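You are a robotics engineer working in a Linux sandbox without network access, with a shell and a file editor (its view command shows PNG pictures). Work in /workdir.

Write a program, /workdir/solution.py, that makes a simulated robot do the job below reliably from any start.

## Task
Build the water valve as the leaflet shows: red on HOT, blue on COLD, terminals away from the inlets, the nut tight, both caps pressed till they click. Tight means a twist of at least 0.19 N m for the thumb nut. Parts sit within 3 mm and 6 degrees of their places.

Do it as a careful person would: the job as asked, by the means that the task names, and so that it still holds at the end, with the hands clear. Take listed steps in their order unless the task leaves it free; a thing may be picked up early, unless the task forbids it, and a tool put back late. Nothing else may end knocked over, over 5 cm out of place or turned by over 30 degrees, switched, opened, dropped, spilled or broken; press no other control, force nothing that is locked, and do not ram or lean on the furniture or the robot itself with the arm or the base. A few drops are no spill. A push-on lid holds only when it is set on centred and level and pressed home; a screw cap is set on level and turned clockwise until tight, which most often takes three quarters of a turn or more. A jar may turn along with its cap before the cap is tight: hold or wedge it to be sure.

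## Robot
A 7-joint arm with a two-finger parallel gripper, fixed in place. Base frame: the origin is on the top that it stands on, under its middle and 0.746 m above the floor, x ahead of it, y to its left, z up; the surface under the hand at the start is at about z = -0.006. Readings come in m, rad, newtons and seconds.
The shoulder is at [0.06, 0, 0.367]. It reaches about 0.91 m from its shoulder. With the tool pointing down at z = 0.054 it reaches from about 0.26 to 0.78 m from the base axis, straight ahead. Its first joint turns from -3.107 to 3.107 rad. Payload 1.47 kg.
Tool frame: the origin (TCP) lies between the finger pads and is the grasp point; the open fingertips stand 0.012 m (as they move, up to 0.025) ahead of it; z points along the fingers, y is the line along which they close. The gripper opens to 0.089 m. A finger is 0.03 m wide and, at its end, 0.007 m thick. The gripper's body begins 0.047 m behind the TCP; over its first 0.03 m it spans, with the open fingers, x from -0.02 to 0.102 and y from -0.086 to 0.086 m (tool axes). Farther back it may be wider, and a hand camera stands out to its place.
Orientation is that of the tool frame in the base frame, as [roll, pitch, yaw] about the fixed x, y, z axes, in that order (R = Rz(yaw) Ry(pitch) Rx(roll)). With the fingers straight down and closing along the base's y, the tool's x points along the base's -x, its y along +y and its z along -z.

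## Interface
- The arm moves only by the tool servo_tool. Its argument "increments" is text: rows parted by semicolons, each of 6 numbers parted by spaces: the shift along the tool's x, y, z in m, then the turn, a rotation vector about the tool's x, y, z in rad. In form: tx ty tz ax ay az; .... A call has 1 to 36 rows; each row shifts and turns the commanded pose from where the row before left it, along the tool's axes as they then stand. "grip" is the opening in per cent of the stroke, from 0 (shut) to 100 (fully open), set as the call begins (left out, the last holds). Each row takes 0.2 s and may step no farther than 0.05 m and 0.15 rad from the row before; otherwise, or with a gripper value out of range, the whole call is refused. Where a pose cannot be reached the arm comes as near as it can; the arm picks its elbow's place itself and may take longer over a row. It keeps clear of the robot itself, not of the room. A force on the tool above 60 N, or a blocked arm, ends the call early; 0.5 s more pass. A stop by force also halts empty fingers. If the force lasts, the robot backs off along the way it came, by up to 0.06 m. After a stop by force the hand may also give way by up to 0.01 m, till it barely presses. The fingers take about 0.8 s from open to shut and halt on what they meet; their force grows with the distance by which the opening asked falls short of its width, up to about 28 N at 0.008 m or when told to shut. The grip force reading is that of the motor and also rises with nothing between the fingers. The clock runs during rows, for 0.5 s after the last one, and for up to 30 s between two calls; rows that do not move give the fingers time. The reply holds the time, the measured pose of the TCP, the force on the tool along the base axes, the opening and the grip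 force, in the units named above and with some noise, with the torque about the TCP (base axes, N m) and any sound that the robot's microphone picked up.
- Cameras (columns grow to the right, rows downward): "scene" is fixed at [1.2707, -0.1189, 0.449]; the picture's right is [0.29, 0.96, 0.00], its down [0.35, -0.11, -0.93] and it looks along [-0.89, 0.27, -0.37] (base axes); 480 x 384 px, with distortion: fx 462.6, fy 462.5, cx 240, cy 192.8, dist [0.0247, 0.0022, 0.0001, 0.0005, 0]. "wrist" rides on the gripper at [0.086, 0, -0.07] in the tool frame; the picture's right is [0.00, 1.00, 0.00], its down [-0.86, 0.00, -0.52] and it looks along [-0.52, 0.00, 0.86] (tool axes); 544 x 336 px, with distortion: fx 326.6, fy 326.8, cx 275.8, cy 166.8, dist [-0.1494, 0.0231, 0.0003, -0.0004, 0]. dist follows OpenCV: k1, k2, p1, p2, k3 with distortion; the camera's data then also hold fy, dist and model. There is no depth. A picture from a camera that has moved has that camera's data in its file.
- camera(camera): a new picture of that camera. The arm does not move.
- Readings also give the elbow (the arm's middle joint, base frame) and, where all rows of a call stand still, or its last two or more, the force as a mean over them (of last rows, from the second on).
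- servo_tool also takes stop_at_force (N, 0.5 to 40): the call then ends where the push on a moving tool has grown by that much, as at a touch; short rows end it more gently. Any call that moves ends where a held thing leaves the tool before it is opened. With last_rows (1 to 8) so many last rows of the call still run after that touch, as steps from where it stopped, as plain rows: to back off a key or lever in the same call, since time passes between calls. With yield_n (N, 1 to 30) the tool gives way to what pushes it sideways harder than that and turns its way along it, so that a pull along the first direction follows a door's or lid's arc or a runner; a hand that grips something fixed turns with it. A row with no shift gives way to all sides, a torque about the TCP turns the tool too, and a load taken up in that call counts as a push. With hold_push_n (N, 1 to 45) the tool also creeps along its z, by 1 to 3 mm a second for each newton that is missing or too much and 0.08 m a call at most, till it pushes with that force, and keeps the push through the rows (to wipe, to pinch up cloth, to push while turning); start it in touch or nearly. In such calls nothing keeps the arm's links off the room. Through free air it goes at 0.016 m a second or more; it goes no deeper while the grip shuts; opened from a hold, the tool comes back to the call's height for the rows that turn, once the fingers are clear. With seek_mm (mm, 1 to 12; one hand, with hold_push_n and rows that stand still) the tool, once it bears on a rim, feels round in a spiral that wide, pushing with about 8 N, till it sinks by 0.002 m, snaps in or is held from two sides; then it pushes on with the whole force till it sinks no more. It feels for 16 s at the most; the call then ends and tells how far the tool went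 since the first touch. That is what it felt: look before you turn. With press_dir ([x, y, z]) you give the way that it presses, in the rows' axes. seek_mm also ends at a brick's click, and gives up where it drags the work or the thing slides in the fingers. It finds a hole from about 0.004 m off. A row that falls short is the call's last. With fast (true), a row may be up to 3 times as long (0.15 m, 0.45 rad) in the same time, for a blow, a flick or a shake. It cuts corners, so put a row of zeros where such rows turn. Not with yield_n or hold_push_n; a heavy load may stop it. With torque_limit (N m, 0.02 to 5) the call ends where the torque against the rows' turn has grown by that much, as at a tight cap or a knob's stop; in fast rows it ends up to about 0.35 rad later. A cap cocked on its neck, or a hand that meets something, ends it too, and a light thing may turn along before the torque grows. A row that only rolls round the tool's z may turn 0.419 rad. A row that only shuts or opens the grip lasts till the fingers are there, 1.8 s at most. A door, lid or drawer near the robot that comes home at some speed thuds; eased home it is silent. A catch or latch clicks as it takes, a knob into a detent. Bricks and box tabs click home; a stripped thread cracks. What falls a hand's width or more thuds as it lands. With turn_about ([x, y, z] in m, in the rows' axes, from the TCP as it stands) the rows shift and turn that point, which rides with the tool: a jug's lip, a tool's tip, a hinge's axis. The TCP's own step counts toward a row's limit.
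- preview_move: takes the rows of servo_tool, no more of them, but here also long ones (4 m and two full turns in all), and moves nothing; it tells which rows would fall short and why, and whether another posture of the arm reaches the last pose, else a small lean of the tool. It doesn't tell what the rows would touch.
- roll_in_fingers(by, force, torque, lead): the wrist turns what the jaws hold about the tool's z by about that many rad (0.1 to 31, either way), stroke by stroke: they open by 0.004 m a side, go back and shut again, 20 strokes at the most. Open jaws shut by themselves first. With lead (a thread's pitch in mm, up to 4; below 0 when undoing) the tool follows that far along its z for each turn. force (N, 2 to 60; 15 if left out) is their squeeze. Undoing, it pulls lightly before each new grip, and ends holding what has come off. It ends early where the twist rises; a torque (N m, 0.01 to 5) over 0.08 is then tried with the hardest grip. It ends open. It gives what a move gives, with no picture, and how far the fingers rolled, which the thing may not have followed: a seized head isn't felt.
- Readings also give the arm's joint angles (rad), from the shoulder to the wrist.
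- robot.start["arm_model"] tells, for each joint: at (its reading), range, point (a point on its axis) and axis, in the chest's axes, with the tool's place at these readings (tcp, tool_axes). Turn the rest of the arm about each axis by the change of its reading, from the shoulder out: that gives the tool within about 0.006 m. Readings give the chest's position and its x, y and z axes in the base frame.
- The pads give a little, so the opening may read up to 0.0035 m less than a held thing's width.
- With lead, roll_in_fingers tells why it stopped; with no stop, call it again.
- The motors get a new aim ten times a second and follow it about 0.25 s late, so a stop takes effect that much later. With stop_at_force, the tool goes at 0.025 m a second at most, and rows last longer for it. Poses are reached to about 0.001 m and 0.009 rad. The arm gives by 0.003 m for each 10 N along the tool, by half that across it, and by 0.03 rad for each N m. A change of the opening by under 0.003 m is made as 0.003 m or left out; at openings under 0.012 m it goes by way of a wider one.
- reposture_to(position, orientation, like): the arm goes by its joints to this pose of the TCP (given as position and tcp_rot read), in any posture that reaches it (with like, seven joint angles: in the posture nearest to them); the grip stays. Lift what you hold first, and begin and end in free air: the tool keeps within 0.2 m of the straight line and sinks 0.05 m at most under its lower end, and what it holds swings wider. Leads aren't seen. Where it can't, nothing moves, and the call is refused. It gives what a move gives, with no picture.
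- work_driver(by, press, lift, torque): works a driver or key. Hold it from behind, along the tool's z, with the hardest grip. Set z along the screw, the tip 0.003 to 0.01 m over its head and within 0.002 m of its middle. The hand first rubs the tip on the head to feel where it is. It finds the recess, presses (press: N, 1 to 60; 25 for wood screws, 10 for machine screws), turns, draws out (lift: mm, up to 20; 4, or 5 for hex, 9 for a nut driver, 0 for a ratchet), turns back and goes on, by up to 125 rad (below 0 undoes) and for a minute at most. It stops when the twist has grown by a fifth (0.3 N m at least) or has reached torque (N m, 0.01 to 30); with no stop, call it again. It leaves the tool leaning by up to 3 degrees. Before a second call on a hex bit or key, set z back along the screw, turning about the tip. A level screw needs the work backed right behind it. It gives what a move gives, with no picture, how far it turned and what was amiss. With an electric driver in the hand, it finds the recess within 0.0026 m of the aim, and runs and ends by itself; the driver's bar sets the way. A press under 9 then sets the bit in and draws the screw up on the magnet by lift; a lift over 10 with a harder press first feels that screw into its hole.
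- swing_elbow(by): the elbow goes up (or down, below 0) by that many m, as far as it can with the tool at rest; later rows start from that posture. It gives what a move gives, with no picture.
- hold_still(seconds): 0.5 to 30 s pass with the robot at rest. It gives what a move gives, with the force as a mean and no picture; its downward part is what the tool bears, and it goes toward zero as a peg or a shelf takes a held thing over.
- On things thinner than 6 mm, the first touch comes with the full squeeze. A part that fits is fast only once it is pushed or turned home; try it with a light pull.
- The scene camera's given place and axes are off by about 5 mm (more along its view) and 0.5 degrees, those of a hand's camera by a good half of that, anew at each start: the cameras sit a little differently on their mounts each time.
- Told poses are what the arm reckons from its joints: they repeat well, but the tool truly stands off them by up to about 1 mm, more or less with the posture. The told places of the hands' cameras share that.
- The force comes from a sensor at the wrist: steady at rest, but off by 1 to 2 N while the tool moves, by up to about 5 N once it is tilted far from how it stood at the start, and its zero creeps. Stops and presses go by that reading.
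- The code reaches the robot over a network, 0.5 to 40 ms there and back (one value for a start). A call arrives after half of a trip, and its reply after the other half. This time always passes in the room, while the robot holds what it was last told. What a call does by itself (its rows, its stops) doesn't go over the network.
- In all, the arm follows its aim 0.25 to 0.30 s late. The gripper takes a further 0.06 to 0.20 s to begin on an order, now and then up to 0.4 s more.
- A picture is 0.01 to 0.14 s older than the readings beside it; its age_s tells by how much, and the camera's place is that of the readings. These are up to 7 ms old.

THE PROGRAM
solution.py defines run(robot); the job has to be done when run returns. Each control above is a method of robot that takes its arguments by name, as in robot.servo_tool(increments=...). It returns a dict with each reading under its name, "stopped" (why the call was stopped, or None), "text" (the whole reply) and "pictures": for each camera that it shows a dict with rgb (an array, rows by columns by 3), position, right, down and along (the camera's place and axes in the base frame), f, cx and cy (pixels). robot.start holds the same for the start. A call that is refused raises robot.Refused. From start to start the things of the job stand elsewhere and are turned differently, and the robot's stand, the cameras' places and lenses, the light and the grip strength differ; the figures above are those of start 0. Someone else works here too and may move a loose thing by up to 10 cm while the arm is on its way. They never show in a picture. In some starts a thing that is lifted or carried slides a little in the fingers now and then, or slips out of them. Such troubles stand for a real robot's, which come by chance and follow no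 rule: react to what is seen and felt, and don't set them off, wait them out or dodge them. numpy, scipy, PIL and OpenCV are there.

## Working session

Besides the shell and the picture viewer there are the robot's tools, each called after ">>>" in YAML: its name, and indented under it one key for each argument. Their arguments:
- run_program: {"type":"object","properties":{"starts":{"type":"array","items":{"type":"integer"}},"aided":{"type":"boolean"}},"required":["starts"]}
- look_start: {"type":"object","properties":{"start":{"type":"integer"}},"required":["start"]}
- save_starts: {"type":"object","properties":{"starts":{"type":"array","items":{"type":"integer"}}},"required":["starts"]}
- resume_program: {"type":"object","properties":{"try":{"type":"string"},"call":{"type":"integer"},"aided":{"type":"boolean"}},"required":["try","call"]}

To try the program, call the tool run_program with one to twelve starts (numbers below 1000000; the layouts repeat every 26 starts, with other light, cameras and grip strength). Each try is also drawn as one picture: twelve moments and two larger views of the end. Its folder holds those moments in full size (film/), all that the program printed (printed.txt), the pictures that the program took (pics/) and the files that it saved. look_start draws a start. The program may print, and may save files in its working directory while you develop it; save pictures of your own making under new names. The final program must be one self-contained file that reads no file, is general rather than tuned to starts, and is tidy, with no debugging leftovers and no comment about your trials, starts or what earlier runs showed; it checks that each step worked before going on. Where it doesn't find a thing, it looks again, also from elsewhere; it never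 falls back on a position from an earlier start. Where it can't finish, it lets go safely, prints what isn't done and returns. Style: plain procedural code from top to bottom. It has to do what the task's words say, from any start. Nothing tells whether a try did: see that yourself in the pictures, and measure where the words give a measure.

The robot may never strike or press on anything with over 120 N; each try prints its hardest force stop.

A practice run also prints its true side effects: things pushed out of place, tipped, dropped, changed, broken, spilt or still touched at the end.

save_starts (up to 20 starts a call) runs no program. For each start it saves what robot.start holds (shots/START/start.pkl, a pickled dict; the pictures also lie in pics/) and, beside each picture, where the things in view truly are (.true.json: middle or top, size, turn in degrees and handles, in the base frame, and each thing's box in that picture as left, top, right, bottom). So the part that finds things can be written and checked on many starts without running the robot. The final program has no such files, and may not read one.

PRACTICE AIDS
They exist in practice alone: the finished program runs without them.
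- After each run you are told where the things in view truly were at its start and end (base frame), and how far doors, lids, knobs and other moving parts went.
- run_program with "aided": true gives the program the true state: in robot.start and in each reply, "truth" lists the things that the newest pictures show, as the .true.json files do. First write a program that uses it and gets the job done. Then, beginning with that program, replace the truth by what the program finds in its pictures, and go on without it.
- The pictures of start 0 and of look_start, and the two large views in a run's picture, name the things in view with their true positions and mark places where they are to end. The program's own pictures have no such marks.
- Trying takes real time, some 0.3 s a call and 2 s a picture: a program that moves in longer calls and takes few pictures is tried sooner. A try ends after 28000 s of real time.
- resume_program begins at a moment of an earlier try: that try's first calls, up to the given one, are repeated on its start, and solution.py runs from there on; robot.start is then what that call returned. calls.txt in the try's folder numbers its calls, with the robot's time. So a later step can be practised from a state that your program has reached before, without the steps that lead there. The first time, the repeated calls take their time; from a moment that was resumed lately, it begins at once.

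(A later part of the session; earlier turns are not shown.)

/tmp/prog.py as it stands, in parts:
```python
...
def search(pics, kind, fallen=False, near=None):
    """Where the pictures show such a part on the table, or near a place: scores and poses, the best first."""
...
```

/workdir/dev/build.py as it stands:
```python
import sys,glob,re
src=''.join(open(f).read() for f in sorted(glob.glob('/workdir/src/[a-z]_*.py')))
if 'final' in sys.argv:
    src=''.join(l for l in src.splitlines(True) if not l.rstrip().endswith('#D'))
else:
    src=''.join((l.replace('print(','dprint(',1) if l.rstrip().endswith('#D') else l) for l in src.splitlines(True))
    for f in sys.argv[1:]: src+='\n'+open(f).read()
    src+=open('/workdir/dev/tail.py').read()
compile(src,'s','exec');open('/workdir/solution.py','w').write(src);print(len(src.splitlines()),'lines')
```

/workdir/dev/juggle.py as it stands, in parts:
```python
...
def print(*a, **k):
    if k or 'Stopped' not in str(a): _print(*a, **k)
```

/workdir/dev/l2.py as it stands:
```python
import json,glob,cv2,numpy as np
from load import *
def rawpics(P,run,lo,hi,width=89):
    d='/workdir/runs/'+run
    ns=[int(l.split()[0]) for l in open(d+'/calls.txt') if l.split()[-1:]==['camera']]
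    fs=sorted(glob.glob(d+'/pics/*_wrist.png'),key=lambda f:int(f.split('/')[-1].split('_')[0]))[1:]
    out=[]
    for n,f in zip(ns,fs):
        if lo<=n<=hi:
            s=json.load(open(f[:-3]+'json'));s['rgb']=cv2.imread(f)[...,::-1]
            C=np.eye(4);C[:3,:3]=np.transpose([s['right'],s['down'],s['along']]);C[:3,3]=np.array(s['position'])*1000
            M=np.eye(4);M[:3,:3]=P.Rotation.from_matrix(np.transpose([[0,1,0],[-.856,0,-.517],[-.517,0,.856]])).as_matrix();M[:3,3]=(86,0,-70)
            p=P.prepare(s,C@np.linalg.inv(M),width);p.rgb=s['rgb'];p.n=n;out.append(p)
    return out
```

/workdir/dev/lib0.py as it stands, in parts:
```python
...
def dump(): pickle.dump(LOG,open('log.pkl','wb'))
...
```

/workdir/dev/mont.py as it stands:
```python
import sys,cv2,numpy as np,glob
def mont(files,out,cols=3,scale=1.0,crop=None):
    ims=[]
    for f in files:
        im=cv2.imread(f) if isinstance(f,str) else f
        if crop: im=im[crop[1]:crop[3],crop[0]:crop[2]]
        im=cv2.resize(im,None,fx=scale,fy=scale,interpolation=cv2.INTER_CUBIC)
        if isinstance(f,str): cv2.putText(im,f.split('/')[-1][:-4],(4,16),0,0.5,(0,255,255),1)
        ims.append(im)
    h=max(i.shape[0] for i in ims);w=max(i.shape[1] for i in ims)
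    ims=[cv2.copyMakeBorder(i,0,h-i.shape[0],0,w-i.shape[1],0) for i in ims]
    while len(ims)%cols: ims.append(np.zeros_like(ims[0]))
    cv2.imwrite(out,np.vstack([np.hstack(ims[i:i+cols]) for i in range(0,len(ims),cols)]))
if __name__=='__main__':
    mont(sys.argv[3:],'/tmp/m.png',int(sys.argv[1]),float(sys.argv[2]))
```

View /workdir/runs/037_start96/film.png

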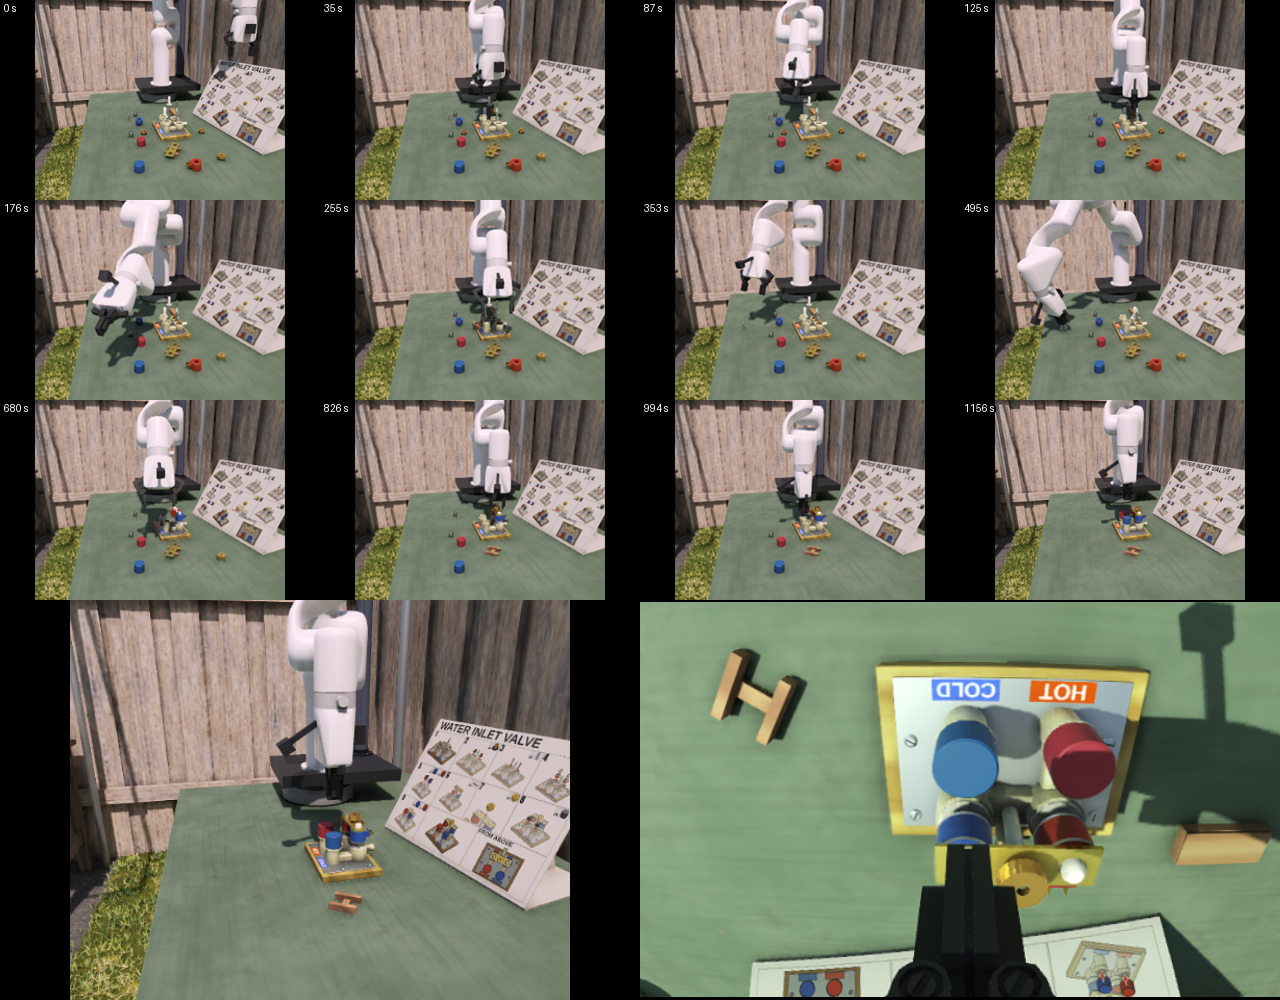

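```bash
cd /workdir/dev; python3 build.py final; cp ../solution.py final_038.py; python3 -m pyflakes ../solution.py 2>&1 | head; grep -n "#D\|dprint\|open(\|pickle" ../solution.py; grep -n "print(" ../solution.py; grep -n "#" ../solution.py
```

```text
1503 lines
python3.13: No module named pyflakes
1378:    print('thumb nut: its twist could not be confirmed')
1399:        print('A cap took the full push, but no click was heard.')
1426:    print(f'{kind}: its terminals could not be seen to stand square')
1471:            print(f'{kind}: {why}; trying again')
1496:        print('All parts are fitted.')
1498:        print(f'Stopped: {why}. Not fitted:', ', '.join(kind for kind, _, _ in STEPS[len(W.fitted):]))
26:# Layers of a picture: two for the direction of edges, then one for each class of colour.
31:# Shapes stand on z = 0. A cone is (colour, x, y, z0, z1, r0, r1), a box is
32:# (colour, x0, x1, y0, y1, z0, z1), a hole is (x, y, z0, z1, r). A plain is a circle (z, r) that
33:# shows no edge, and a pipe is a box that only hides things. mark is a radius that a part's mouth
34:# exceeds only at its foot. The valve's x runs from HOT to COLD, its y from the inlets to the outlet.
67:# patch: colour, radius and height of what shows best from above
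68:# width: how thick the part is where it is held
69:# shoulder, tip: the height that the fingers must stay over, and that of their ends
70:# entry, seat: the height of its foot over the table where it meets the valve, and where it is home
71:# leans: how far its axis is from upright when it lies on another face
72:# steady: the lean from which it still falls back on its foot
90:# The leaflet's steps: the part and its place on the valve.
95:# What the program knows while it runs.
107:# ---------------------------------------------------------------- geometry
252:# ---------------------------------------------------------------- pictures
415:        # Steel with bare table all round takes on its colour. Only a fallen part lies against something.
489:# ---------------------------------------------------------------- moving
692:# ---------------------------------------------------------------- finding things
1053:# ---------------------------------------------------------------- taking parts
1306:# ---------------------------------------------------------------- fitting parts
```

>>> run_program:
  starts: [133,134,135,136,137,138,139,140]

```text
start 133: the program ran to its end; ended at 23 s after 18 calls; force stops 0; side effects: none; picture: runs/038_start133/film.png
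truly, at the start (base frame, m): valve diaphragm middle [0.523, 0.184, 0.0], turned -150.0 degrees; valve plunger middle [0.399, -0.068, 0.008], turned 111.0 degrees; guide tube middle [0.334, 0.129, 0.019], turned 17.0 degrees; red solenoid middle [0.192, -0.253, 0.005], turned 117.0 degrees; inlet screen middle [0.569, 0.261, 0.003], turned -70.0 degrees; valve diaphragm middle [0.628, 0.061, 0.0], turned -8.0 degrees; valve plunger middle [0.776, 0.245, 0.008], turned -111.0 degrees; guide tube middle [0.311, 0.228, 0.019], turned -12.0 degrees; blue solenoid middle [0.141, -0.188, 0.005], turned -32.0 degrees; inlet screen middle [0.654, 0.214, 0.003], turned 0.0 degrees; yoke plate middle [0.309, -0.131, 0.005], turned -163.0 degrees; red dust cap middle [0.259, 0.126, 0.005], turned -83.0 degrees; blue dust cap middle [0.429, 0.243, 0.005], turned -155.0 degrees; thumb nut middle [0.159, -0.092, 0.0], turned 166.0 degrees; plunger holder middle [0.622, 0.12, -0.001], turned -140.0 degrees; leaflet middle [0.694, -0.1, 0.124], turned -129.0 degrees
truly, at the end (base frame, m): valve diaphragm middle [0.523, 0.184, 0.0], turned -150.0 degrees; valve plunger middle [0.399, -0.068, 0.008], turned 111.0 degrees; guide tube middle [0.334, 0.129, 0.019], turned 17.0 degrees; red solenoid middle [0.192, -0.253, 0.005], turned 117.0 degrees; inlet screen middle [0.569, 0.261, 0.003], turned -70.0 degrees; valve diaphragm middle [0.628, 0.061, 0.0], turned -8.0 degrees; valve plunger middle [0.776, 0.245, 0.008], turned -111.0 degrees; guide tube middle [0.311, 0.228, 0.019], turned -12.0 degrees; blue solenoid middle [0.141, -0.188, 0.005], turned -32.0 degrees; inlet screen middle [0.654, 0.214, 0.003], turned 0.0 degrees; yoke plate middle [0.309, -0.131, 0.005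], turned -163.0 degrees; red dust cap middle [0.259, 0.126, 0.005], turned -83.0 degrees; blue dust cap middle [0.429, 0.243, 0.005], turned -155.0 degrees; thumb nut middle [0.159, -0.092, 0.0], turned 166.0 degrees; plate rest middle [0.309, -0.131, -0.002], turned -163.0 degrees
Stopped: the valve was not found. Not fitted: diaphragm, diaphragm, plunger, plunger, guide tube, guide tube, red solenoid, blue solenoid, yoke plate, thumb nut, inlet screen, inlet screen, red cap, blue cap

start 134: the program ran to its end; ended at 1224 s after 736 calls; force stops 0; side effects: none; picture: runs/038_start134/film.png
truly, at the start (base frame, m): valve diaphragm middle [0.378, 0.227, 0.001], turned -110.0 degrees; valve plunger middle [0.196, 0.027, 0.008], turned 70.0 degrees; guide tube middle [0.448, -0.028, 0.02], turned 46.0 degrees; red solenoid middle [0.739, 0.13, 0.005], turned -67.0 degrees; inlet screen middle [0.337, 0.091, 0.004], turned 136.0 degrees; valve diaphragm middle [0.377, 0.148, 0.001], turned 95.0 degrees; valve plunger middle [0.628, 0.088, 0.008], turned -81.0 degrees; guide tube middle [0.549, 0.251, 0.02], turned 163.0 degrees; blue solenoid middle [0.824, 0.188, 0.005], turned 13.0 degrees; inlet screen middle [0.47, 0.202, 0.004], turned -163.0 degrees; yoke plate middle [0.711, 0.203, 0.006], turned -16.0 degrees; red dust cap middle [0.87, 0.025, 0.005], turned -8.0 degrees; blue dust cap middle [0.591, -0.042, 0.005], turned -72.0 degrees; thumb nut middle [0.716, -0.036, 0.001], turned 164.0 degrees; plunger holder middle [0.302, 0.181, -0.001], turned 5.0 degrees; leaflet middle [0.45, 0.402, 0.125], turned 10.0 degrees
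truly, at the end (base frame, m): guide tube middle [0.462, 0.146, 0.059], turned 70.0 degrees; red solenoid middle [0.461, 0.153, 0.063], turned 5.0 degrees; guide tube middle [0.519, 0.15, 0.059], turned 158.0 degrees; blue solenoid middle [0.518, 0.157, 0.063], turned 4.0 degrees; yoke plate middle [0.491, 0.148, 0.078], turned 4.0 degrees; red dust cap middle [0.466, 0.093, 0.055], turned 84.0 degrees; blue dust cap middle [0.523, 0.098, 0.055], turned 20.0 degrees; thumb nut middle [0.49, 0.148, 0.088], turned 131.0 degrees; plate rest middle [0.711, 0.203, -0.002], turned -16.0 degrees; plunger holder middle [0.302, 0.181, -0.001], turned 5.0 degrees; leaflet middle [0.45, 0.402, 0.125], turned 10.0 degrees
red solenoid: it is no longer where it was seen; trying again
All parts are fitted.

start 135: the program ran to its end; ended at 1010 s after 608 calls; force stops 0; side effects: none; picture: runs/038_start135/film.png
truly, at the start (base frame, m): valve diaphragm middle [0.736, -0.121, 0.007], turned -175.0 degrees; valve plunger middle [0.761, -0.214, 0.015], turned -61.0 degrees; guide tube middle [0.671, 0.043, 0.026], turned 121.0 degrees; red solenoid middle [0.373, 0.076, 0.012], turned -24.0 degrees; inlet screen middle [0.589, 0.085, 0.01], turned 64.0 degrees; valve diaphragm middle [0.618, 0.002, 0.007], turned 120.0 degrees; valve plunger middle [0.602, 0.049, 0.015], turned 164.0 degrees; guide tube middle [0.645, -0.213, 0.026], turned -102.0 degrees; blue solenoid middle [0.355, -0.12, 0.012], turned 131.0 degrees; inlet screen middle [0.523, -0.232, 0.01], turned 125.0 degrees; yoke plate middle [0.324, -0.196, 0.012], turned -177.0 degrees; red dust cap middle [0.421, -0.179, 0.012], turned -10.0 degrees; blue dust cap middle [0.339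, -0.294, 0.012], turned 173.0 degrees; thumb nut middle [0.473, 0.046, 0.007], turned 64.0 degrees; leaflet middle [0.613, -0.38, 0.132], turned -171.0 degrees; plate rest middle [0.324, -0.196, 0.005], turned -177.0 degrees
truly, at the end (base frame, m): guide tube middle [0.574, -0.139, 0.065], turned 108.0 degrees; red solenoid middle [0.575, -0.146, 0.07], turned -173.0 degrees; guide tube middle [0.516, -0.145, 0.065], turned -95.0 degrees; blue solenoid middle [0.517, -0.153, 0.07], turned -173.0 degrees; yoke plate middle [0.545, -0.142, 0.084], turned -174.0 degrees; red dust cap middle [0.567, -0.087, 0.062], turned -61.0 degrees; blue dust cap middle [0.51, -0.094, 0.062], turned 160.0 degrees; thumb nut middle [0.545, -0.142, 0.094], turned -14.0 degrees; plate rest middle [0.324, -0.196, 0.005], turned -177.0 degrees; plunger holder middle [0.734, -0.168, 0.006], turned -173.0 degrees; leaflet middle [0.613, -0.38, 0.132], turned -171.0 degrees
All parts are fitted.

start 136: the program ran to its end; ended at 1042 s after 618 calls; force stops 0; side effects: none; picture: runs/038_start136/film.png
truly, at the start (base frame, m): valve diaphragm middle [0.361, 0.129, 0.005], turned 13.0 degrees; valve plunger middle [0.293, -0.019, 0.012], turned -113.0 degrees; guide tube middle [0.255, -0.043, 0.024], turned 108.0 degrees; red solenoid middle [0.545, -0.12, 0.009], turned -65.0 degrees; inlet screen middle [0.478, -0.038, 0.008], turned -35.0 degrees; valve diaphragm middle [0.321, -0.187, 0.005], turned 162.0 degrees; valve plunger middle [0.333, 0.194, 0.012], turned 91.0 degrees; guide tube middle [0.402, -0.253, 0.024], turned -81.0 degrees; blue solenoid middle [0.482, -0.435, 0.009], turned 168.0 degrees; inlet screen middle [0.249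, 0.113, 0.008], turned 70.0 degrees; yoke plate middle [0.617, -0.223, 0.01], turned -73.0 degrees; red dust cap middle [0.68, -0.194, 0.009], turned 139.0 degrees; blue dust cap middle [0.596, -0.3, 0.009], turned 39.0 degrees; thumb nut middle [0.474, -0.269, 0.005], turned -116.0 degrees; leaflet middle [0.582, 0.079, 0.129], turned -54.0 degrees
truly, at the end (base frame, m): guide tube middle [0.447, -0.141, 0.063], turned 91.0 degrees; red solenoid middle [0.416, -0.091, 0.067], turned -51.0 degrees; guide tube middle [0.41, -0.096, 0.063], turned -72.0 degrees; blue solenoid middle [0.452, -0.137, 0.067], turned -52.0 degrees; yoke plate middle [0.428, -0.119, 0.082], turned -51.0 degrees; red dust cap middle [0.369, -0.129, 0.059], turned -155.0 degrees; blue dust cap middle [0.406, -0.174, 0.059], turned 109.0 degrees; thumb nut middle [0.428, -0.118, 0.092], turned -158.0 degrees; plate rest middle [0.617, -0.223, 0.002], turned -73.0 degrees; plunger holder middle [0.348, 0.055, 0.003], turned -51.0 degrees; leaflet middle [0.582, 0.079, 0.129], turned -54.0 degrees
guide tube: it is no longer where it was seen; trying again
All parts are fitted.

start 137: the program ran to its end; ended at 1102 s after 656 calls; force stops 0; side effects: none; picture: runs/038_start137/film.png
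truly, at the start (base frame, m): valve diaphragm middle [0.127, 0.273, 0.003], turned 27.0 degrees; valve plunger middle [0.311, -0.021, 0.011], turned 103.0 degrees; guide tube middle [0.359, -0.003, 0.022], turned 168.0 degrees; red solenoid middle [0.466, 0.057, 0.008], turned -13.0 degrees; inlet screen middle [0.337, 0.191, 0.006], turned 120.0 degrees; valve diaphragm middle [0.362, 0.077, 0.003], turned 99.0 degrees; valve plunger middle [0.585, 0.21, 0.011], turned -42.0 degrees; guide tube middle [0.194, 0.169, 0.022], turned 70.0 degrees; blue solenoid middle [0.571, 0.276, 0.008], turned -179.0 degrees; inlet screen middle [0.321, 0.135, 0.006], turned -47.0 degrees; yoke plate middle [0.691, 0.185, 0.008], turned -8.0 degrees; red dust cap middle [0.702, 0.359, 0.008], turned -109.0 degrees; blue dust cap middle [0.605, 0.1, 0.008], turned -20.0 degrees; thumb nut middle [0.786, 0.123, 0.003], turned 121.0 degrees
truly, at the end (base frame, m): guide tube middle [0.512, 0.187, 0.061], turned -174.0 degrees; red solenoid middle [0.455, 0.196, 0.066], turned -2.0 degrees; guide tube middle [0.454, 0.189, 0.061], turned -151.0 degrees; blue solenoid middle [0.513, 0.195, 0.066], turned -2.0 degrees; yoke plate middle [0.483, 0.188, 0.08], turned -2.0 degrees; red dust cap middle [0.452, 0.136, 0.058], turned -40.0 degrees; blue dust cap middle [0.51, 0.135, 0.058], turned 58.0 degrees; thumb nut middle [0.483, 0.188, 0.09], turned 44.0 degrees; plate rest middle [0.691, 0.185, 0.001], turned -8.0 degrees; plunger holder middle [0.3, 0.241, 0.002], turned -2.0 degrees; leaflet middle [0.402, 0.446, 0.128], turned 5.0 degrees
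All parts are fitted.

start 138: the program ran to its end; ended at 1057 s after 627 calls; force stops 0; side effects: none; picture: runs/038_start138/film.png
truly, at the start (base frame, m): valve diaphragm middle [0.446, 0.37, 0.002], turned 27.0 degrees; valve plunger middle [0.717, 0.425, 0.009], turned 88.0 degrees; guide tube middle [0.568, 0.204, 0.021], turned -85.0 degrees; red solenoid middle [0.261, 0.279, 0.006], turned -123.0 degrees; inlet screen middle [0.544, 0.354, 0.004], turned 47.0 degrees; valve diaphragm middle [0.482, 0.457, 0.002], turned -111.0 degrees; valve plunger middle [0.609, 0.443, 0.009], turned -32.0 degrees; guide tube middle [0.32, 0.22, 0.021], turned 7.0 degrees; blue solenoid middle [0.332, 0.356, 0.006], turned -10.0 degrees; inlet screen middle [0.433, 0.433, 0.004], turned -109.0 degrees; yoke plate middle [0.337, 0.087, 0.007], turned -153.0 degrees; red dust cap middle [0.286, 0.0, 0.006], turned 174.0 degrees; blue dust cap middle [0.263, 0.152, 0.006], turned -80.0 degrees; thumb nut middle [0.208, -0.032, 0.002], turned 104.0 degrees
truly, at the end (base frame, m): guide tube middle [0.476, 0.231, 0.06], turned -79.0 degrees; red solenoid middle [0.481, 0.226, 0.064], turned -135.0 degrees; guide tube middle [0.435, 0.19, 0.06], turned -7.0 degrees; blue solenoid middle [0.441, 0.184, 0.064], turned -134.0 degrees; yoke plate middle [0.456, 0.21, 0.078], turned -135.0 degrees; red dust cap middle [0.438, 0.268, 0.056], turned 131.0 degrees; blue dust cap middle [0.398, 0.226, 0.056], turned -164.0 degrees; thumb nut middle [0.455, 0.21, 0.088], turned 96.0 degrees; plate rest middle [0.337, 0.087, -0.001], turned -153.0 degrees; plunger holder middle [0.619, 0.309, 0.0], turned -134.0 degrees; leaflet middle [0.645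, 0.022, 0.126], turned -147.0 degrees
All parts are fitted.

start 139: the program ran to its end; ended at 1058 s after 609 calls; force stops 0; side effects: none; picture: runs/038_start139/film.png
truly, at the start (base frame, m): valve diaphragm middle [0.29, -0.025, 0.008], turned 49.0 degrees; valve plunger middle [0.439, 0.134, 0.016], turned 28.0 degrees; guide tube middle [0.57, -0.117, 0.027], turned 170.0 degrees; red solenoid middle [0.681, -0.335, 0.013], turned 11.0 degrees; inlet screen middle [0.237, 0.201, 0.011], turned 0.0 degrees; valve diaphragm middle [0.224, 0.014, 0.008], turned 122.0 degrees; valve plunger middle [0.253, 0.12, 0.016], turned -150.0 degrees; guide tube middle [0.302, 0.236, 0.027], turned 124.0 degrees; blue solenoid middle [0.556, -0.302, 0.013], turned 130.0 degrees; inlet screen middle [0.479, 0.063, 0.011], turned -40.0 degrees; yoke plate middle [0.67, -0.096, 0.013], turned -40.0 degrees; red dust cap middle [0.311, -0.206, 0.013], turned -140.0 degrees; blue dust cap middle [0.63, -0.193, 0.013], turned -126.0 degrees; thumb nut middle [0.311, -0.098, 0.008], turned 141.0 degrees; leaflet middle [0.62, 0.206, 0.132], turned -48.0 degrees; plunger holder middle [0.343, 0.14, 0.016], turned -41.0 degrees
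truly, at the end (base frame, m): guide tube middle [0.475, -0.036, 0.066], turned 159.0 degrees; red solenoid middle [0.435, 0.007, 0.071], turned -41.0 degrees; guide tube middle [0.431, 0.001, 0.066], turned 63.0 degrees; blue solenoid middle [0.48, -0.031, 0.071], turned -42.0 degrees; yoke plate middle [0.453, -0.018, 0.085], turned 139.0 degrees; red dust cap middle [0.396, -0.038, 0.063], turned -51.0 degrees; blue dust cap middle [0.44, -0.076, 0.063], turned -57.0 degrees; thumb nut middle [0.452, -0.017, 0.095], turned 93.0 degrees; plunger holder middle [0.343, 0.14, 0.016], turned -41.0 degrees; plate rest middle [0.67, -0.096, 0.006], turned -40.0 degrees; leaflet middle [0.62, 0.206, 0.132], turned -48.0 degrees
diaphragm: it is no longer where it was seen; trying again
All parts are fitted.

start 140: the program ran to its end; ended at 1105 s after 625 calls; force stops 0; side effects: none; picture: runs/038_start140/film.png
truly, at the start (base frame, m): valve diaphragm middle [0.289, 0.097, 0.002], turned 155.0 degrees; valve plunger middle [0.41, 0.184, 0.009], turned 172.0 degrees; guide tube middle [0.366, 0.399, 0.021], turned -150.0 degrees; red solenoid middle [0.779, 0.23, 0.006], turned -150.0 degrees; inlet screen middle [0.221, 0.167, 0.005], turned 93.0 degrees; valve diaphragm middle [0.468, 0.066, 0.002], turned 105.0 degrees; valve plunger middle [0.524, 0.248, 0.009], turned -68.0 degrees; guide tube middle [0.277, 0.25, 0.021], turned 171.0 degrees; blue solenoid middle [0.722, 0.334, 0.006], turned -83.0 degrees; inlet screen middle [0.332, 0.13, 0.005], turned 133.0 degrees; yoke plate middle [0.578, 0.416, 0.007], turned 11.0 degrees; red dust cap middle [0.534, 0.183, 0.006], turned 27.0 degrees; blue dust cap middle [0.624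, 0.266, 0.006], turned 166.0 degrees; thumb nut middle [0.398, 0.137, 0.002], turned 21.0 degrees
truly, at the end (base frame, m): guide tube middle [0.452, 0.318, 0.06], turned -176.0 degrees; red solenoid middle [0.394, 0.321, 0.064], turned 3.0 degrees; guide tube middle [0.394, 0.314, 0.06], turned 145.0 degrees; blue solenoid middle [0.452, 0.326, 0.064], turned 4.0 degrees; yoke plate middle [0.423, 0.316, 0.079], turned 4.0 degrees; red dust cap middle [0.397, 0.262, 0.056], turned 101.0 degrees; blue dust cap middle [0.455, 0.266, 0.056], turned -132.0 degrees; thumb nut middle [0.423, 0.316, 0.089], turned 9.0 degrees; plate rest middle [0.578, 0.416, -0.001], turned 11.0 degrees; plunger holder middle [0.235, 0.352, 0.0], turned 4.0 degrees; leaflet middle [0.397, 0.548, 0.126], turned 4.0 degrees
All parts are fitted.
```

```bash
cd /workdir/dev; ls ../runs/038_start133/pics; cat bycall.py; cat su.py; python3 - <<'E'
import cv2,glob
from mont import mont
fs=sorted(glob.glob('/workdir/runs/038_start133/pics/*_wrist.png'))
mont([cv2.imread(f) for f in fs],'/tmp/m.png',2)
E
```

```text
000_scene.json
000_scene.png
000_wrist.json
000_wrist.png
005_wrist.json
005_wrist.png
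008_wrist.json
008_wrist.png
012_wrist.json
012_wrist.png
015_wrist.json
015_wrist.png
019_wrist.json
019_wrist.png
import sys,glob,cv2,numpy as np
from mont import mont
def files(run):
    d='/workdir/runs/'+run
    ns=[int(l.split()[0]) for l in open(d+'/calls.txt') if l.split()[-1:]==['camera']]
    fs=sorted(glob.glob(d+'/pics/*_wrist.png'),key=lambda f:int(f.split('/')[-1].split('_')[0]))[1:]
    return dict(zip(ns,fs))
if __name__=='__main__':
    F=files(sys.argv[1]);sel=[]
    for a in sys.argv[4:]:
        lo,_,hi=a.partition('-');sel+=[n for n in F if int(lo)<=n<=int(hi or lo)]
    ims=[]
    for n in sel:
        im=cv2.imread(F[n]);cv2.putText(im,str(n),(4,24),0,0.8,(0,255,255),2);ims.append(im)
    mont(ims,'/tmp/m.png',int(sys.argv[2]),float(sys.argv[3]))
from l2 import *
from mont import mont
def setup(run,table=None,files='abcdefg',stock=True):
    P=load(files);W=P.W
    vars(W).update(mount=np.zeros(6), table=-6.0, green=0.2, red=-0.2, leaflet=None,heard='', held=None, misses=[], loose=[], fitted=[], astray=set(), wary=False)
    early=rawpics(P,run,0,72);it=iter(early);pf=P.picture_from
    P.picture_from=lambda pose:next(it);P.find_valve();P.picture_from=pf
    close=[p for p in early if p.told[2,3]<340 and abs(p.told[2,2]+0.856)<0.02]
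    P.fit_valve(close)
    if table is None:
        lows=[p for p in rawpics(P,run,72,82)];table=min(p.told[2,3] for p in lows)-70-8.5-P.fingertip(13.2)
    W.table=table
    W.valve=P.refine(close,'valve',P.shifted(W.valve,(table-W.valve[2,3])*P.UP),(0,1,5,6,7,8,9,10,11),(3,2,1.5))
    first=[p for p in early if p.n<=close[-1].n]
    P.find_leaflet(first);W.overview=first
    if stock: P.take_stock(first);W.fixtures=P.KDTree(P.clutter(first,W.valve[:3,3],500))
    print('valve',W.valve[:3,3],np.degrees(P.yaw_of(W.valve)),'mount',W.mount)
    return P,W
def fitted(P,n): P.W.fitted=[(k,P.W.valve@P.frame((x,y,P.PARTS[k].seat))) for k,x,y in P.STEPS[:n]]
def crop(P,p,items,place,r=30,sc=3):
    x,y=np.rint(P.project(p,place)).astype(int)
    im=cv2.copyMakeBorder(draw(P,p,items,sc),sc*r,sc*r,sc*r,sc*r,0)[max(sc*y,0):sc*y+2*sc*r,max(sc*x,0):sc*x+2*sc*r].copy()
    cv2.putText(im,str(p.n),(2,12),0,0.45,(0,255,255),1);return im
```

View /tmp/m.png

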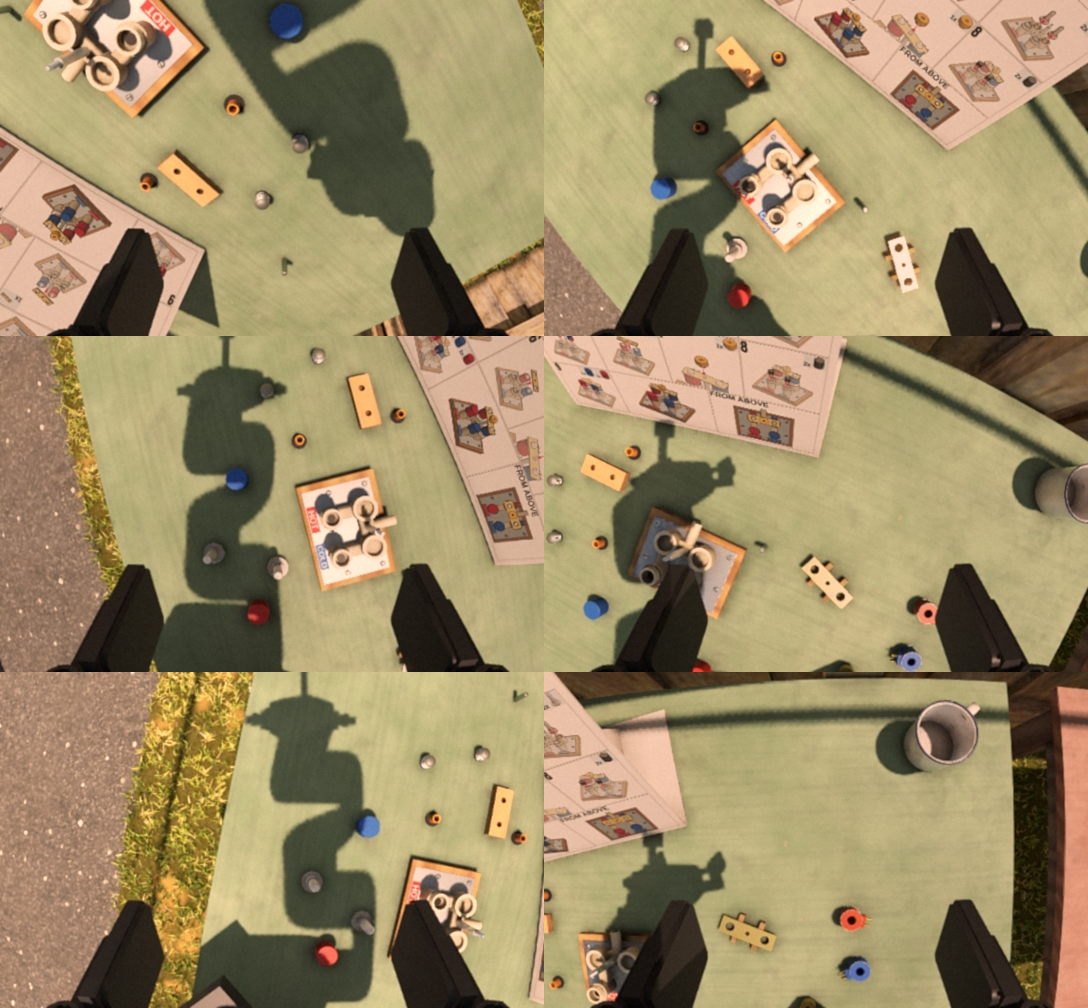

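```bash
cd /workdir/dev; cat l2.py; ls ../shots | wc -l; ls ../shots | tr '\n' ' '; cat > cast.py <<'E'
import cv2,glob,numpy as np,re
fs={}
for f in sorted(glob.glob('/workdir/runs/*/pics/000_wrist.png'))[::-1]+glob.glob('/workdir/shots/*/pics/*wrist.png'):
    n=int(re.search(r'(?:_start|shots/)(\d+)',f).group(1));fs[n]=f
rows=[]
for n,f in sorted(fs.items()):
    rgb=cv2.imread(f)[...,::-1].astype(np.float32)
    logs=np.log(cv2.GaussianBlur(rgb,(0,0),0.9)+6)
    red,blue=logs[...,0]-logs[...,1],logs[...,2]-logs[...,1];green=-0.6*red-0.4*blue
    s=(green>0.07)&(red<0.05)&(blue<0.12)&(blue>-0.6)
    g=logs[...,1][s];hi=g>np.percentile(g,60);lo=g<np.percentile(g,8)
    rows.append((n,s.mean(),np.median(red[s][hi]),np.median(blue[s][hi]),np.median(green[s][hi]),np.exp(np.median(g[hi])),np.median(red[s][lo]),np.median(blue[s][lo]),np.exp(np.median(g[lo]))))
rows=np.array(rows);np.set_printoptions(suppress=True,precision=2,linewidth=200)
o=rows[np.argsort(rows[:,2]-rows[:,3])]
print(len(o));print(o[:8]);print(o[-12:]);print(np.percentile(rows,[1,10,50,90,99],axis=0))
E
python3 cast.py
```

```text
import json,glob,cv2,numpy as np
from load import *
def rawpics(P,run,lo,hi,width=89):
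    d='/workdir/runs/'+run
    ns=[int(l.split()[0]) for l in open(d+'/calls.txt') if l.split()[-1:]==['camera']]
    fs=sorted(glob.glob(d+'/pics/*_wrist.png'),key=lambda f:int(f.split('/')[-1].split('_')[0]))[1:]
    out=[]
    for n,f in zip(ns,fs):
        if lo<=n<=hi:
            s=json.load(open(f[:-3]+'json'));s['rgb']=cv2.imread(f)[...,::-1]
            C=np.eye(4);C[:3,:3]=np.transpose([s['right'],s['down'],s['along']]);C[:3,3]=np.array(s['position'])*1000
            M=np.eye(4);M[:3,:3]=P.Rotation.from_matrix(np.transpose([[0,1,0],[-.856,0,-.517],[-.517,0,.856]])).as_matrix();M[:3,3]=(86,0,-70)
            p=P.prepare(s,C@np.linalg.inv(M),width);p.rgb=s['rgb'];p.n=n;out.append(p)
    return out
30
0 1 10 11 12 13 14 15 16 17 18 19 2 20 21 22 23 24 25 26 27 3 4 5 52 53 6 7 8 9 139
[[104.     0.5   -0.28  -0.1    0.21 241.33  -0.17   0.    52.84]
 [108.     0.62  -0.19  -0.04   0.13 158.77  -0.15  -0.05  53.45]
 [ 15.     0.51  -0.22  -0.07   0.16 184.83  -0.12  -0.06  48.56]
 [107.     0.58  -0.24  -0.1    0.19 131.7   -0.28   0.02  57.87]
 [ 24.     0.59  -0.21  -0.08   0.16 184.83  -0.2   -0.07  93.61]
 [ 81.     0.71  -0.31  -0.17   0.25 189.2   -0.48  -0.08  85.79]
 [ 76.     0.84  -0.29  -0.19   0.25 179.13  -0.12  -0.12  33.26]
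 [ 39.     0.63  -0.32  -0.22   0.28 195.63  -0.13  -0.07  45.26]]
[[134.     0.53  -0.12  -0.32   0.2  173.92  -0.29  -0.23  67.56]
 [ 20.     0.69  -0.18  -0.39   0.26 210.52  -0.06  -0.19  39.77]
 [ 32.     0.45  -0.09  -0.29   0.17 137.13  -0.15  -0.22  41.47]
 [137.     0.43  -0.05  -0.25   0.13 221.93  -0.01  -0.26 114.86]
 [125.     0.44  -0.1   -0.31   0.19 236.39  -0.13  -0.31 112.98]
 [132.     0.82  -0.2   -0.42   0.29 174.26  -0.06  -0.2   37.17]
 [ 67.     0.54  -0.09  -0.31   0.18 206.64  -0.01  -0.27  51.84]
 [ 90.     0.54  -0.07  -0.32   0.17 164.64  -0.13  -0.25  63.99]
 [ 29.     0.51  -0.04  -0.29   0.14 176.16  -0.19  -0.23  65.72]
 [ 58.     0.85  -0.03  -0.29   0.13 188.5   -0.04  -0.18  39.37]
 [ 42.     0.77  -0.11  -0.45   0.25 185.89  -0.13  -0.34  54.95]
 [133.     0.27   0.04  -0.35   0.11 173.27  -0.05  -0.28  66.67]]
[[  1.38   0.28  -0.3   -0.41   0.08 133.51  -0.33  -0.3   28.25]
 [ 13.8    0.43  -0.24  -0.31   0.11 145.76  -0.22  -0.22  36.02]
 [ 69.     0.58  -0.16  -0.22   0.18 177.16  -0.11  -0.16  47.28]
 [126.2    0.73  -0.08  -0.12   0.25 210.94  -0.05  -0.06  92.28]
 [138.62   0.89  -0.03  -0.06   0.29 237.21  -0.01   0.02 147.51]]
```

>>> save_starts:
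  starts: [1000,1001,1002,1003,1004,1005,1006,1007,1008,1009,1010,1011,1012,1013,1014,1015,1016,1017,1018,1019]

```text
shots/1000: start.pkl, pics/000_scene.true.json, pics/000_wrist.true.json
shots/1001: start.pkl, pics/000_scene.true.json, pics/000_wrist.true.json
shots/1002: start.pkl, pics/000_scene.true.json, pics/000_wrist.true.json
shots/1003: start.pkl, pics/000_scene.true.json, pics/000_wrist.true.json
shots/1004: start.pkl, pics/000_scene.true.json, pics/000_wrist.true.json
shots/1005: start.pkl, pics/000_scene.true.json, pics/000_wrist.true.json
shots/1006: start.pkl, 
shots/1007: start.pkl, pics/000_scene.true.json, pics/000_wrist.true.json
shots/1008: start.pkl, pics/000_scene.true.json, pics/000_wrist.true.json
shots/1009: start.pkl, pics/000_scene.true.json, pics/000_wrist.true.json
shots/1010: start.pkl, pics/000_scene.true.json, pics/000_wrist.true.json
shots/1011: start.pkl, pics/000_scene.true.json, pics/000_wrist.true.json
shots/1012: start.pkl, 
shots/1013: start.pkl, 
shots/1014: start.pkl, pics/000_scene.true.json, pics/000_wrist.true.json
shots/1015: start.pkl, pics/000_scene.true.json, pics/000_wrist.true.json
shots/1016: start.pkl, pics/000_scene.true.json, pics/000_wrist.true.json
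shots/1017: start.pkl, pics/000_scene.true.json, pics/000_wrist.true.json
shots/1018: start.pkl, pics/000_scene.true.json, pics/000_wrist.true.json
shots/1019: start.pkl, pics/000_scene.true.json, pics/000_wrist.true.json
```

```bash
nproc
```

```text
2
```

>>> save_starts:
  starts: [1020,1021,1022,1023,1024,1025,1026,1027,1028,1029,1030,1031,1032,1033,1034,1035,1036,1037,1038,1039]

```text
shots/1020: start.pkl, pics/000_scene.true.json, pics/000_wrist.true.json
shots/1021: start.pkl, pics/000_scene.true.json, pics/000_wrist.true.json
shots/1022: start.pkl, pics/000_scene.true.json, pics/000_wrist.true.json
shots/1023: start.pkl, pics/000_scene.true.json, pics/000_wrist.true.json
shots/1024: start.pkl, pics/000_scene.true.json, pics/000_wrist.true.json
shots/1025: start.pkl, pics/000_scene.true.json, pics/000_wrist.true.json
shots/1026: start.pkl, pics/000_scene.true.json, pics/000_wrist.true.json
shots/1027: start.pkl, pics/000_scene.true.json, pics/000_wrist.true.json
shots/1028: start.pkl, pics/000_scene.true.json, pics/000_wrist.true.json
shots/1029: start.pkl, pics/000_scene.true.json, pics/000_wrist.true.json
shots/1030: start.pkl, pics/000_scene.true.json, pics/000_wrist.true.json
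shots/1031: start.pkl, pics/000_scene.true.json, pics/000_wrist.true.json
shots/1032: start.pkl, pics/000_scene.true.json, pics/000_wrist.true.json
shots/1033: start.pkl, 
shots/1034: start.pkl, pics/000_scene.true.json, pics/000_wrist.true.json
shots/1035: start.pkl, pics/000_scene.true.json, pics/000_wrist.true.json
shots/1036: start.pkl, pics/000_scene.true.json, pics/000_wrist.true.json
shots/1037: start.pkl, pics/000_scene.true.json, pics/000_wrist.true.json
shots/1038: start.pkl, 
shots/1039: start.pkl, 
```

>>> save_starts:
  starts: [1040,1041,1042,1043,1044,1045,1046,1047,1048,1049,1050,1051,1052,1053,1054,1055,1056,1057,1058,1059]

```text
shots/1040: start.pkl, pics/000_scene.true.json, pics/000_wrist.true.json
shots/1041: start.pkl, pics/000_scene.true.json, pics/000_wrist.true.json
shots/1042: start.pkl, pics/000_scene.true.json, pics/000_wrist.true.json
shots/1043: start.pkl, pics/000_scene.true.json, pics/000_wrist.true.json
shots/1044: start.pkl, pics/000_scene.true.json, pics/000_wrist.true.json
shots/1045: start.pkl, pics/000_scene.true.json, pics/000_wrist.true.json
shots/1046: start.pkl, pics/000_scene.true.json, pics/000_wrist.true.json
shots/1047: start.pkl, pics/000_scene.true.json, pics/000_wrist.true.json
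shots/1048: start.pkl, pics/000_scene.true.json, pics/000_wrist.true.json
shots/1049: start.pkl, pics/000_scene.true.json, pics/000_wrist.true.json
shots/1050: start.pkl, pics/000_scene.true.json, pics/000_wrist.true.json
shots/1051: start.pkl, pics/000_scene.true.json, pics/000_wrist.true.json
shots/1052: start.pkl, pics/000_scene.true.json, pics/000_wrist.true.json
shots/1053: start.pkl, pics/000_scene.true.json, pics/000_wrist.true.json
shots/1054: start.pkl, pics/000_scene.true.json, pics/000_wrist.true.json
shots/1055: start.pkl, pics/000_scene.true.json, pics/000_wrist.true.json
shots/1056: start.pkl, pics/000_scene.true.json, pics/000_wrist.true.json
shots/1057: start.pkl, pics/000_scene.true.json, pics/000_wrist.true.json
shots/1058: start.pkl, pics/000_scene.true.json, pics/000_wrist.true.json
shots/1059: start.pkl, 
```

>>> save_starts:
  starts: [1060,1061,1062,1063,1064,1065,1066,1067,1068,1069,1070,1071,1072,1073,1074,1075,1076,1077,1078,1079]

```text
shots/1060: start.pkl, pics/000_scene.true.json, pics/000_wrist.true.json
shots/1061: start.pkl, pics/000_scene.true.json, pics/000_wrist.true.json
shots/1062: start.pkl, pics/000_scene.true.json, pics/000_wrist.true.json
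shots/1063: start.pkl, pics/000_scene.true.json, pics/000_wrist.true.json
shots/1064: start.pkl, 
shots/1065: start.pkl, pics/000_scene.true.json, pics/000_wrist.true.json
shots/1066: start.pkl, pics/000_scene.true.json, pics/000_wrist.true.json
shots/1067: start.pkl, pics/000_scene.true.json, pics/000_wrist.true.json
shots/1068: start.pkl, pics/000_scene.true.json, pics/000_wrist.true.json
shots/1069: start.pkl, pics/000_scene.true.json, pics/000_wrist.true.json
shots/1070: start.pkl, pics/000_scene.true.json, pics/000_wrist.true.json
shots/1071: start.pkl, pics/000_scene.true.json, pics/000_wrist.true.json
shots/1072: start.pkl, pics/000_scene.true.json, pics/000_wrist.true.json
shots/1073: start.pkl, pics/000_scene.true.json, pics/000_wrist.true.json
shots/1074: start.pkl, pics/000_scene.true.json, pics/000_wrist.true.json
shots/1075: start.pkl, pics/000_scene.true.json, pics/000_wrist.true.json
shots/1076: start.pkl, pics/000_scene.true.json, pics/000_wrist.true.json
shots/1077: start.pkl, pics/000_scene.true.json, pics/000_wrist.true.json
shots/1078: start.pkl, pics/000_scene.true.json, pics/000_wrist.true.json
shots/1079: start.pkl, pics/000_scene.true.json, pics/000_wrist.true.json
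```

>>> save_starts:
  starts: [1080,1081,1082,1083,1084,1085,1086,1087,1088,1089,1090,1091,1092,1093,1094,1095,1096,1097,1098,1099]

```text
shots/1080: start.pkl, pics/000_scene.true.json, pics/000_wrist.true.json
shots/1081: start.pkl, pics/000_scene.true.json, pics/000_wrist.true.json
shots/1082: start.pkl, pics/000_scene.true.json, pics/000_wrist.true.json
shots/1083: start.pkl, pics/000_scene.true.json, pics/000_wrist.true.json
shots/1084: start.pkl, 
shots/1085: start.pkl, 
shots/1086: start.pkl, pics/000_scene.true.json, pics/000_wrist.true.json
shots/1087: start.pkl, pics/000_scene.true.json, pics/000_wrist.true.json
shots/1088: start.pkl, pics/000_scene.true.json, pics/000_wrist.true.json
shots/1089: start.pkl, pics/000_scene.true.json, pics/000_wrist.true.json
shots/1090: start.pkl, 
shots/1091: start.pkl, pics/000_scene.true.json, pics/000_wrist.true.json
shots/1092: start.pkl, pics/000_scene.true.json, pics/000_wrist.true.json
shots/1093: start.pkl, pics/000_scene.true.json, pics/000_wrist.true.json
shots/1094: start.pkl, pics/000_scene.true.json, pics/000_wrist.true.json
shots/1095: start.pkl, pics/000_scene.true.json, pics/000_wrist.true.json
shots/1096: start.pkl, pics/000_scene.true.json, pics/000_wrist.true.json
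shots/1097: start.pkl, pics/000_scene.true.json, pics/000_wrist.true.json
shots/1098: start.pkl, pics/000_scene.true.json, pics/000_wrist.true.json
shots/1099: start.pkl, pics/000_scene.true.json, pics/000_wrist.true.json
```

>>> save_starts:
  starts: [1100,1101,1102,1103,1104,1105,1106,1107,1108,1109,1110,1111,1112,1113,1114,1115,1116,1117,1118,1119]

```text
shots/1100: start.pkl, pics/000_scene.true.json, pics/000_wrist.true.json
shots/1101: start.pkl, pics/000_scene.true.json, pics/000_wrist.true.json
shots/1102: start.pkl, pics/000_scene.true.json, pics/000_wrist.true.json
shots/1103: start.pkl, pics/000_scene.true.json, pics/000_wrist.true.json
shots/1104: start.pkl, pics/000_scene.true.json, pics/000_wrist.true.json
shots/1105: start.pkl, pics/000_scene.true.json, pics/000_wrist.true.json
shots/1106: start.pkl, pics/000_scene.true.json, pics/000_wrist.true.json
shots/1107: start.pkl, pics/000_scene.true.json, pics/000_wrist.true.json
shots/1108: start.pkl, pics/000_scene.true.json, pics/000_wrist.true.json
shots/1109: start.pkl, pics/000_scene.true.json, pics/000_wrist.true.json
shots/1110: start.pkl, 
shots/1111: start.pkl, 
shots/1112: start.pkl, pics/000_scene.true.json, pics/000_wrist.true.json
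shots/1113: start.pkl, pics/000_scene.true.json, pics/000_wrist.true.json
shots/1114: start.pkl, pics/000_scene.true.json, pics/000_wrist.true.json
shots/1115: start.pkl, pics/000_scene.true.json, pics/000_wrist.true.json
shots/1116: start.pkl, pics/000_scene.true.json, pics/000_wrist.true.json
shots/1117: start.pkl, 
shots/1118: start.pkl, pics/000_scene.true.json, pics/000_wrist.true.json
shots/1119: start.pkl, pics/000_scene.true.json, pics/000_wrist.true.json
```

```bash
cd /workdir/dev; cat > cast.py <<'E'
import cv2,glob,numpy as np,re,pickle
from mont import mont
fs={}
for f in sorted(glob.glob('/workdir/runs/*/pics/000_wrist.png'))[::-1]+glob.glob('/workdir/shots/*/pics/*wrist.png'):
    n=int(re.search(r'(?:_start|shots/)(\d+)',f).group(1));fs[n]=f
rows=[]
for n,f in sorted(fs.items()):
    rgb=cv2.imread(f)[...,::-1].astype(np.float32)
    logs=np.log(cv2.GaussianBlur(rgb,(0,0),0.9)+6)
    red,blue=logs[...,0]-logs[...,1],logs[...,2]-logs[...,1];green=-0.6*red-0.4*blue
    rough=cv2.blur(abs(logs[...,1]-cv2.blur(logs[...,1],(7,7))),(7,7))
    s=(green>0.04)&(red<0.1)&(blue<0.12)&(blue>-0.6)&(rough<0.025)
    g=logs[...,1][s];hi=g>=np.percentile(g,60);lo=g<np.percentile(g,8)
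    noise=np.median(abs(rgb[...,1]-cv2.blur(rgb[...,1],(3,3)))[s])
    rows.append((n,s.mean(),np.median(red[s][hi]),np.median(blue[s][hi]),np.median(green[s][hi]),np.exp(np.median(g[hi]))-6,np.median(red[s][lo]),np.median(blue[s][lo]),np.exp(np.median(g[lo]))-6,noise))
rows=np.array(rows);np.set_printoptions(suppress=True,precision=2,linewidth=200)
pickle.dump((rows,fs),open('cast.pkl','wb'))
ims=[]
for name,key in (('warm',-rows[:,2]),('cool',-rows[:,3]),('yellow',rows[:,3]),('pale',rows[:,4]),('green',-rows[:,4]),('bright',-rows[:,5]),('dark',rows[:,5])):
    o=rows[np.argsort(key)][:5];print(name);print(o)
    for r in o:
        im=cv2.resize(cv2.imread(fs[int(r[0])]),None,fx=.45,fy=.45,interpolation=cv2.INTER_AREA);cv2.putText(im,'%s %d'%(name,r[0]),(2,14),0,.5,(0,255,255));ims.append(im)
mont(ims,'/tmp/m.png',5)
E
python3 cast.py
```

```text
warm
[[ 133.      0.57    0.06   -0.33    0.1   175.28   -0.07   -0.29   66.44    0.78]
 [1033.      0.43   -0.     -0.16    0.07  163.76   -0.05   -0.16   52.8     0.78]
 [  58.      0.55   -0.02   -0.3     0.14  183.17   -0.03   -0.2    36.19    0.67]
 [1049.      0.62   -0.03   -0.14    0.07  154.16   -0.05   -0.15  119.56    0.78]
 [  60.      0.57   -0.03   -0.12    0.07  192.89   -0.07   -0.14   34.99    0.67]]
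cool
[[1008.      0.59   -0.12    0.01    0.06  180.46   -0.17   -0.04   43.35    1.22]
 [ 108.      0.5    -0.19   -0.03    0.12  153.5    -0.19   -0.06  122.75    1.44]
 [1017.      0.4    -0.13   -0.04    0.09  158.14   -0.22    0.1    87.31    0.56]
 [1067.      0.43   -0.13   -0.05    0.1   178.21   -0.14   -0.06  154.49    0.67]
 [  40.      0.44   -0.08   -0.05    0.07  203.72   -0.12   -0.09  175.13    1.11]]
yellow
[[  42.      0.69   -0.11   -0.45    0.25  180.8     0.03   -0.32   44.51    0.67]
 [1044.      0.29   -0.17   -0.44    0.28  180.29   -0.     -0.25   33.18    0.78]
 [ 132.      0.53   -0.19   -0.41    0.28  171.66   -0.11   -0.23   41.9     1.11]
 [1097.      0.41   -0.12   -0.4     0.23  149.72   -0.02   -0.3    28.42    1.11]
 [  20.      0.58   -0.18   -0.38    0.26  205.21   -0.07   -0.18   35.9     0.78]]
pale
[[1008.      0.59   -0.12    0.01    0.06  180.46   -0.17   -0.04   43.35    1.22]
 [   7.      0.54   -0.05   -0.09    0.07  195.43   -0.06   -0.16   86.6     1.22]
 [1033.      0.43   -0.     -0.16    0.07  163.76   -0.05   -0.16   52.8     0.78]
 [1119.      0.46   -0.06   -0.08    0.07  163.57   -0.09   -0.12  101.02    0.78]
 [  60.      0.57   -0.03   -0.12    0.07  192.89   -0.07   -0.14   34.99    0.67]]
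green
[[  27.      0.61   -0.3    -0.31    0.31  143.75   -0.11   -0.17   30.03    0.78]
 [1043.      0.62   -0.27   -0.32    0.29  157.17   -0.07   -0.15   37.95    1.  ]
 [  21.      0.49   -0.28   -0.3     0.29  177.69   -0.1    -0.11   37.08    1.  ]
 [  47.      0.65   -0.24   -0.34    0.28  164.3    -0.1    -0.12   39.48    0.67]
 [ 117.      0.58   -0.26   -0.32    0.28  158.03   -0.12   -0.11   38.27    0.78]]
bright
[[1118.      0.49   -0.21   -0.16    0.19  244.26   -0.1    -0.05   49.15    1.  ]
 [1056.      0.4    -0.07   -0.21    0.13  242.51    0.     -0.22   47.82    1.22]
 [ 104.      0.42   -0.28   -0.1     0.21  236.2    -0.12    0.     49.16    1.33]
 [ 124.      0.53   -0.08   -0.14    0.11  232.08   -0.04   -0.16   47.76    1.22]
 [ 125.      0.37   -0.1    -0.31    0.19  231.08   -0.08   -0.32  189.64    0.56]]
dark
[[1030.      0.28   -0.1    -0.21    0.14  111.46   -0.13   -0.22   27.28    0.56]
 [ 116.      0.53   -0.08   -0.24    0.15  111.74   -0.09   -0.26   99.25    1.11]
 [1083.      0.5    -0.19   -0.19    0.19  121.62   -0.26   -0.08   51.58    1.33]
 [1002.      0.42   -0.11   -0.26    0.17  123.69   -0.23   -0.23   36.99    1.  ]
 [ 107.      0.52   -0.24   -0.1     0.19  125.48   -0.26    0.01   49.22    0.78]]
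```

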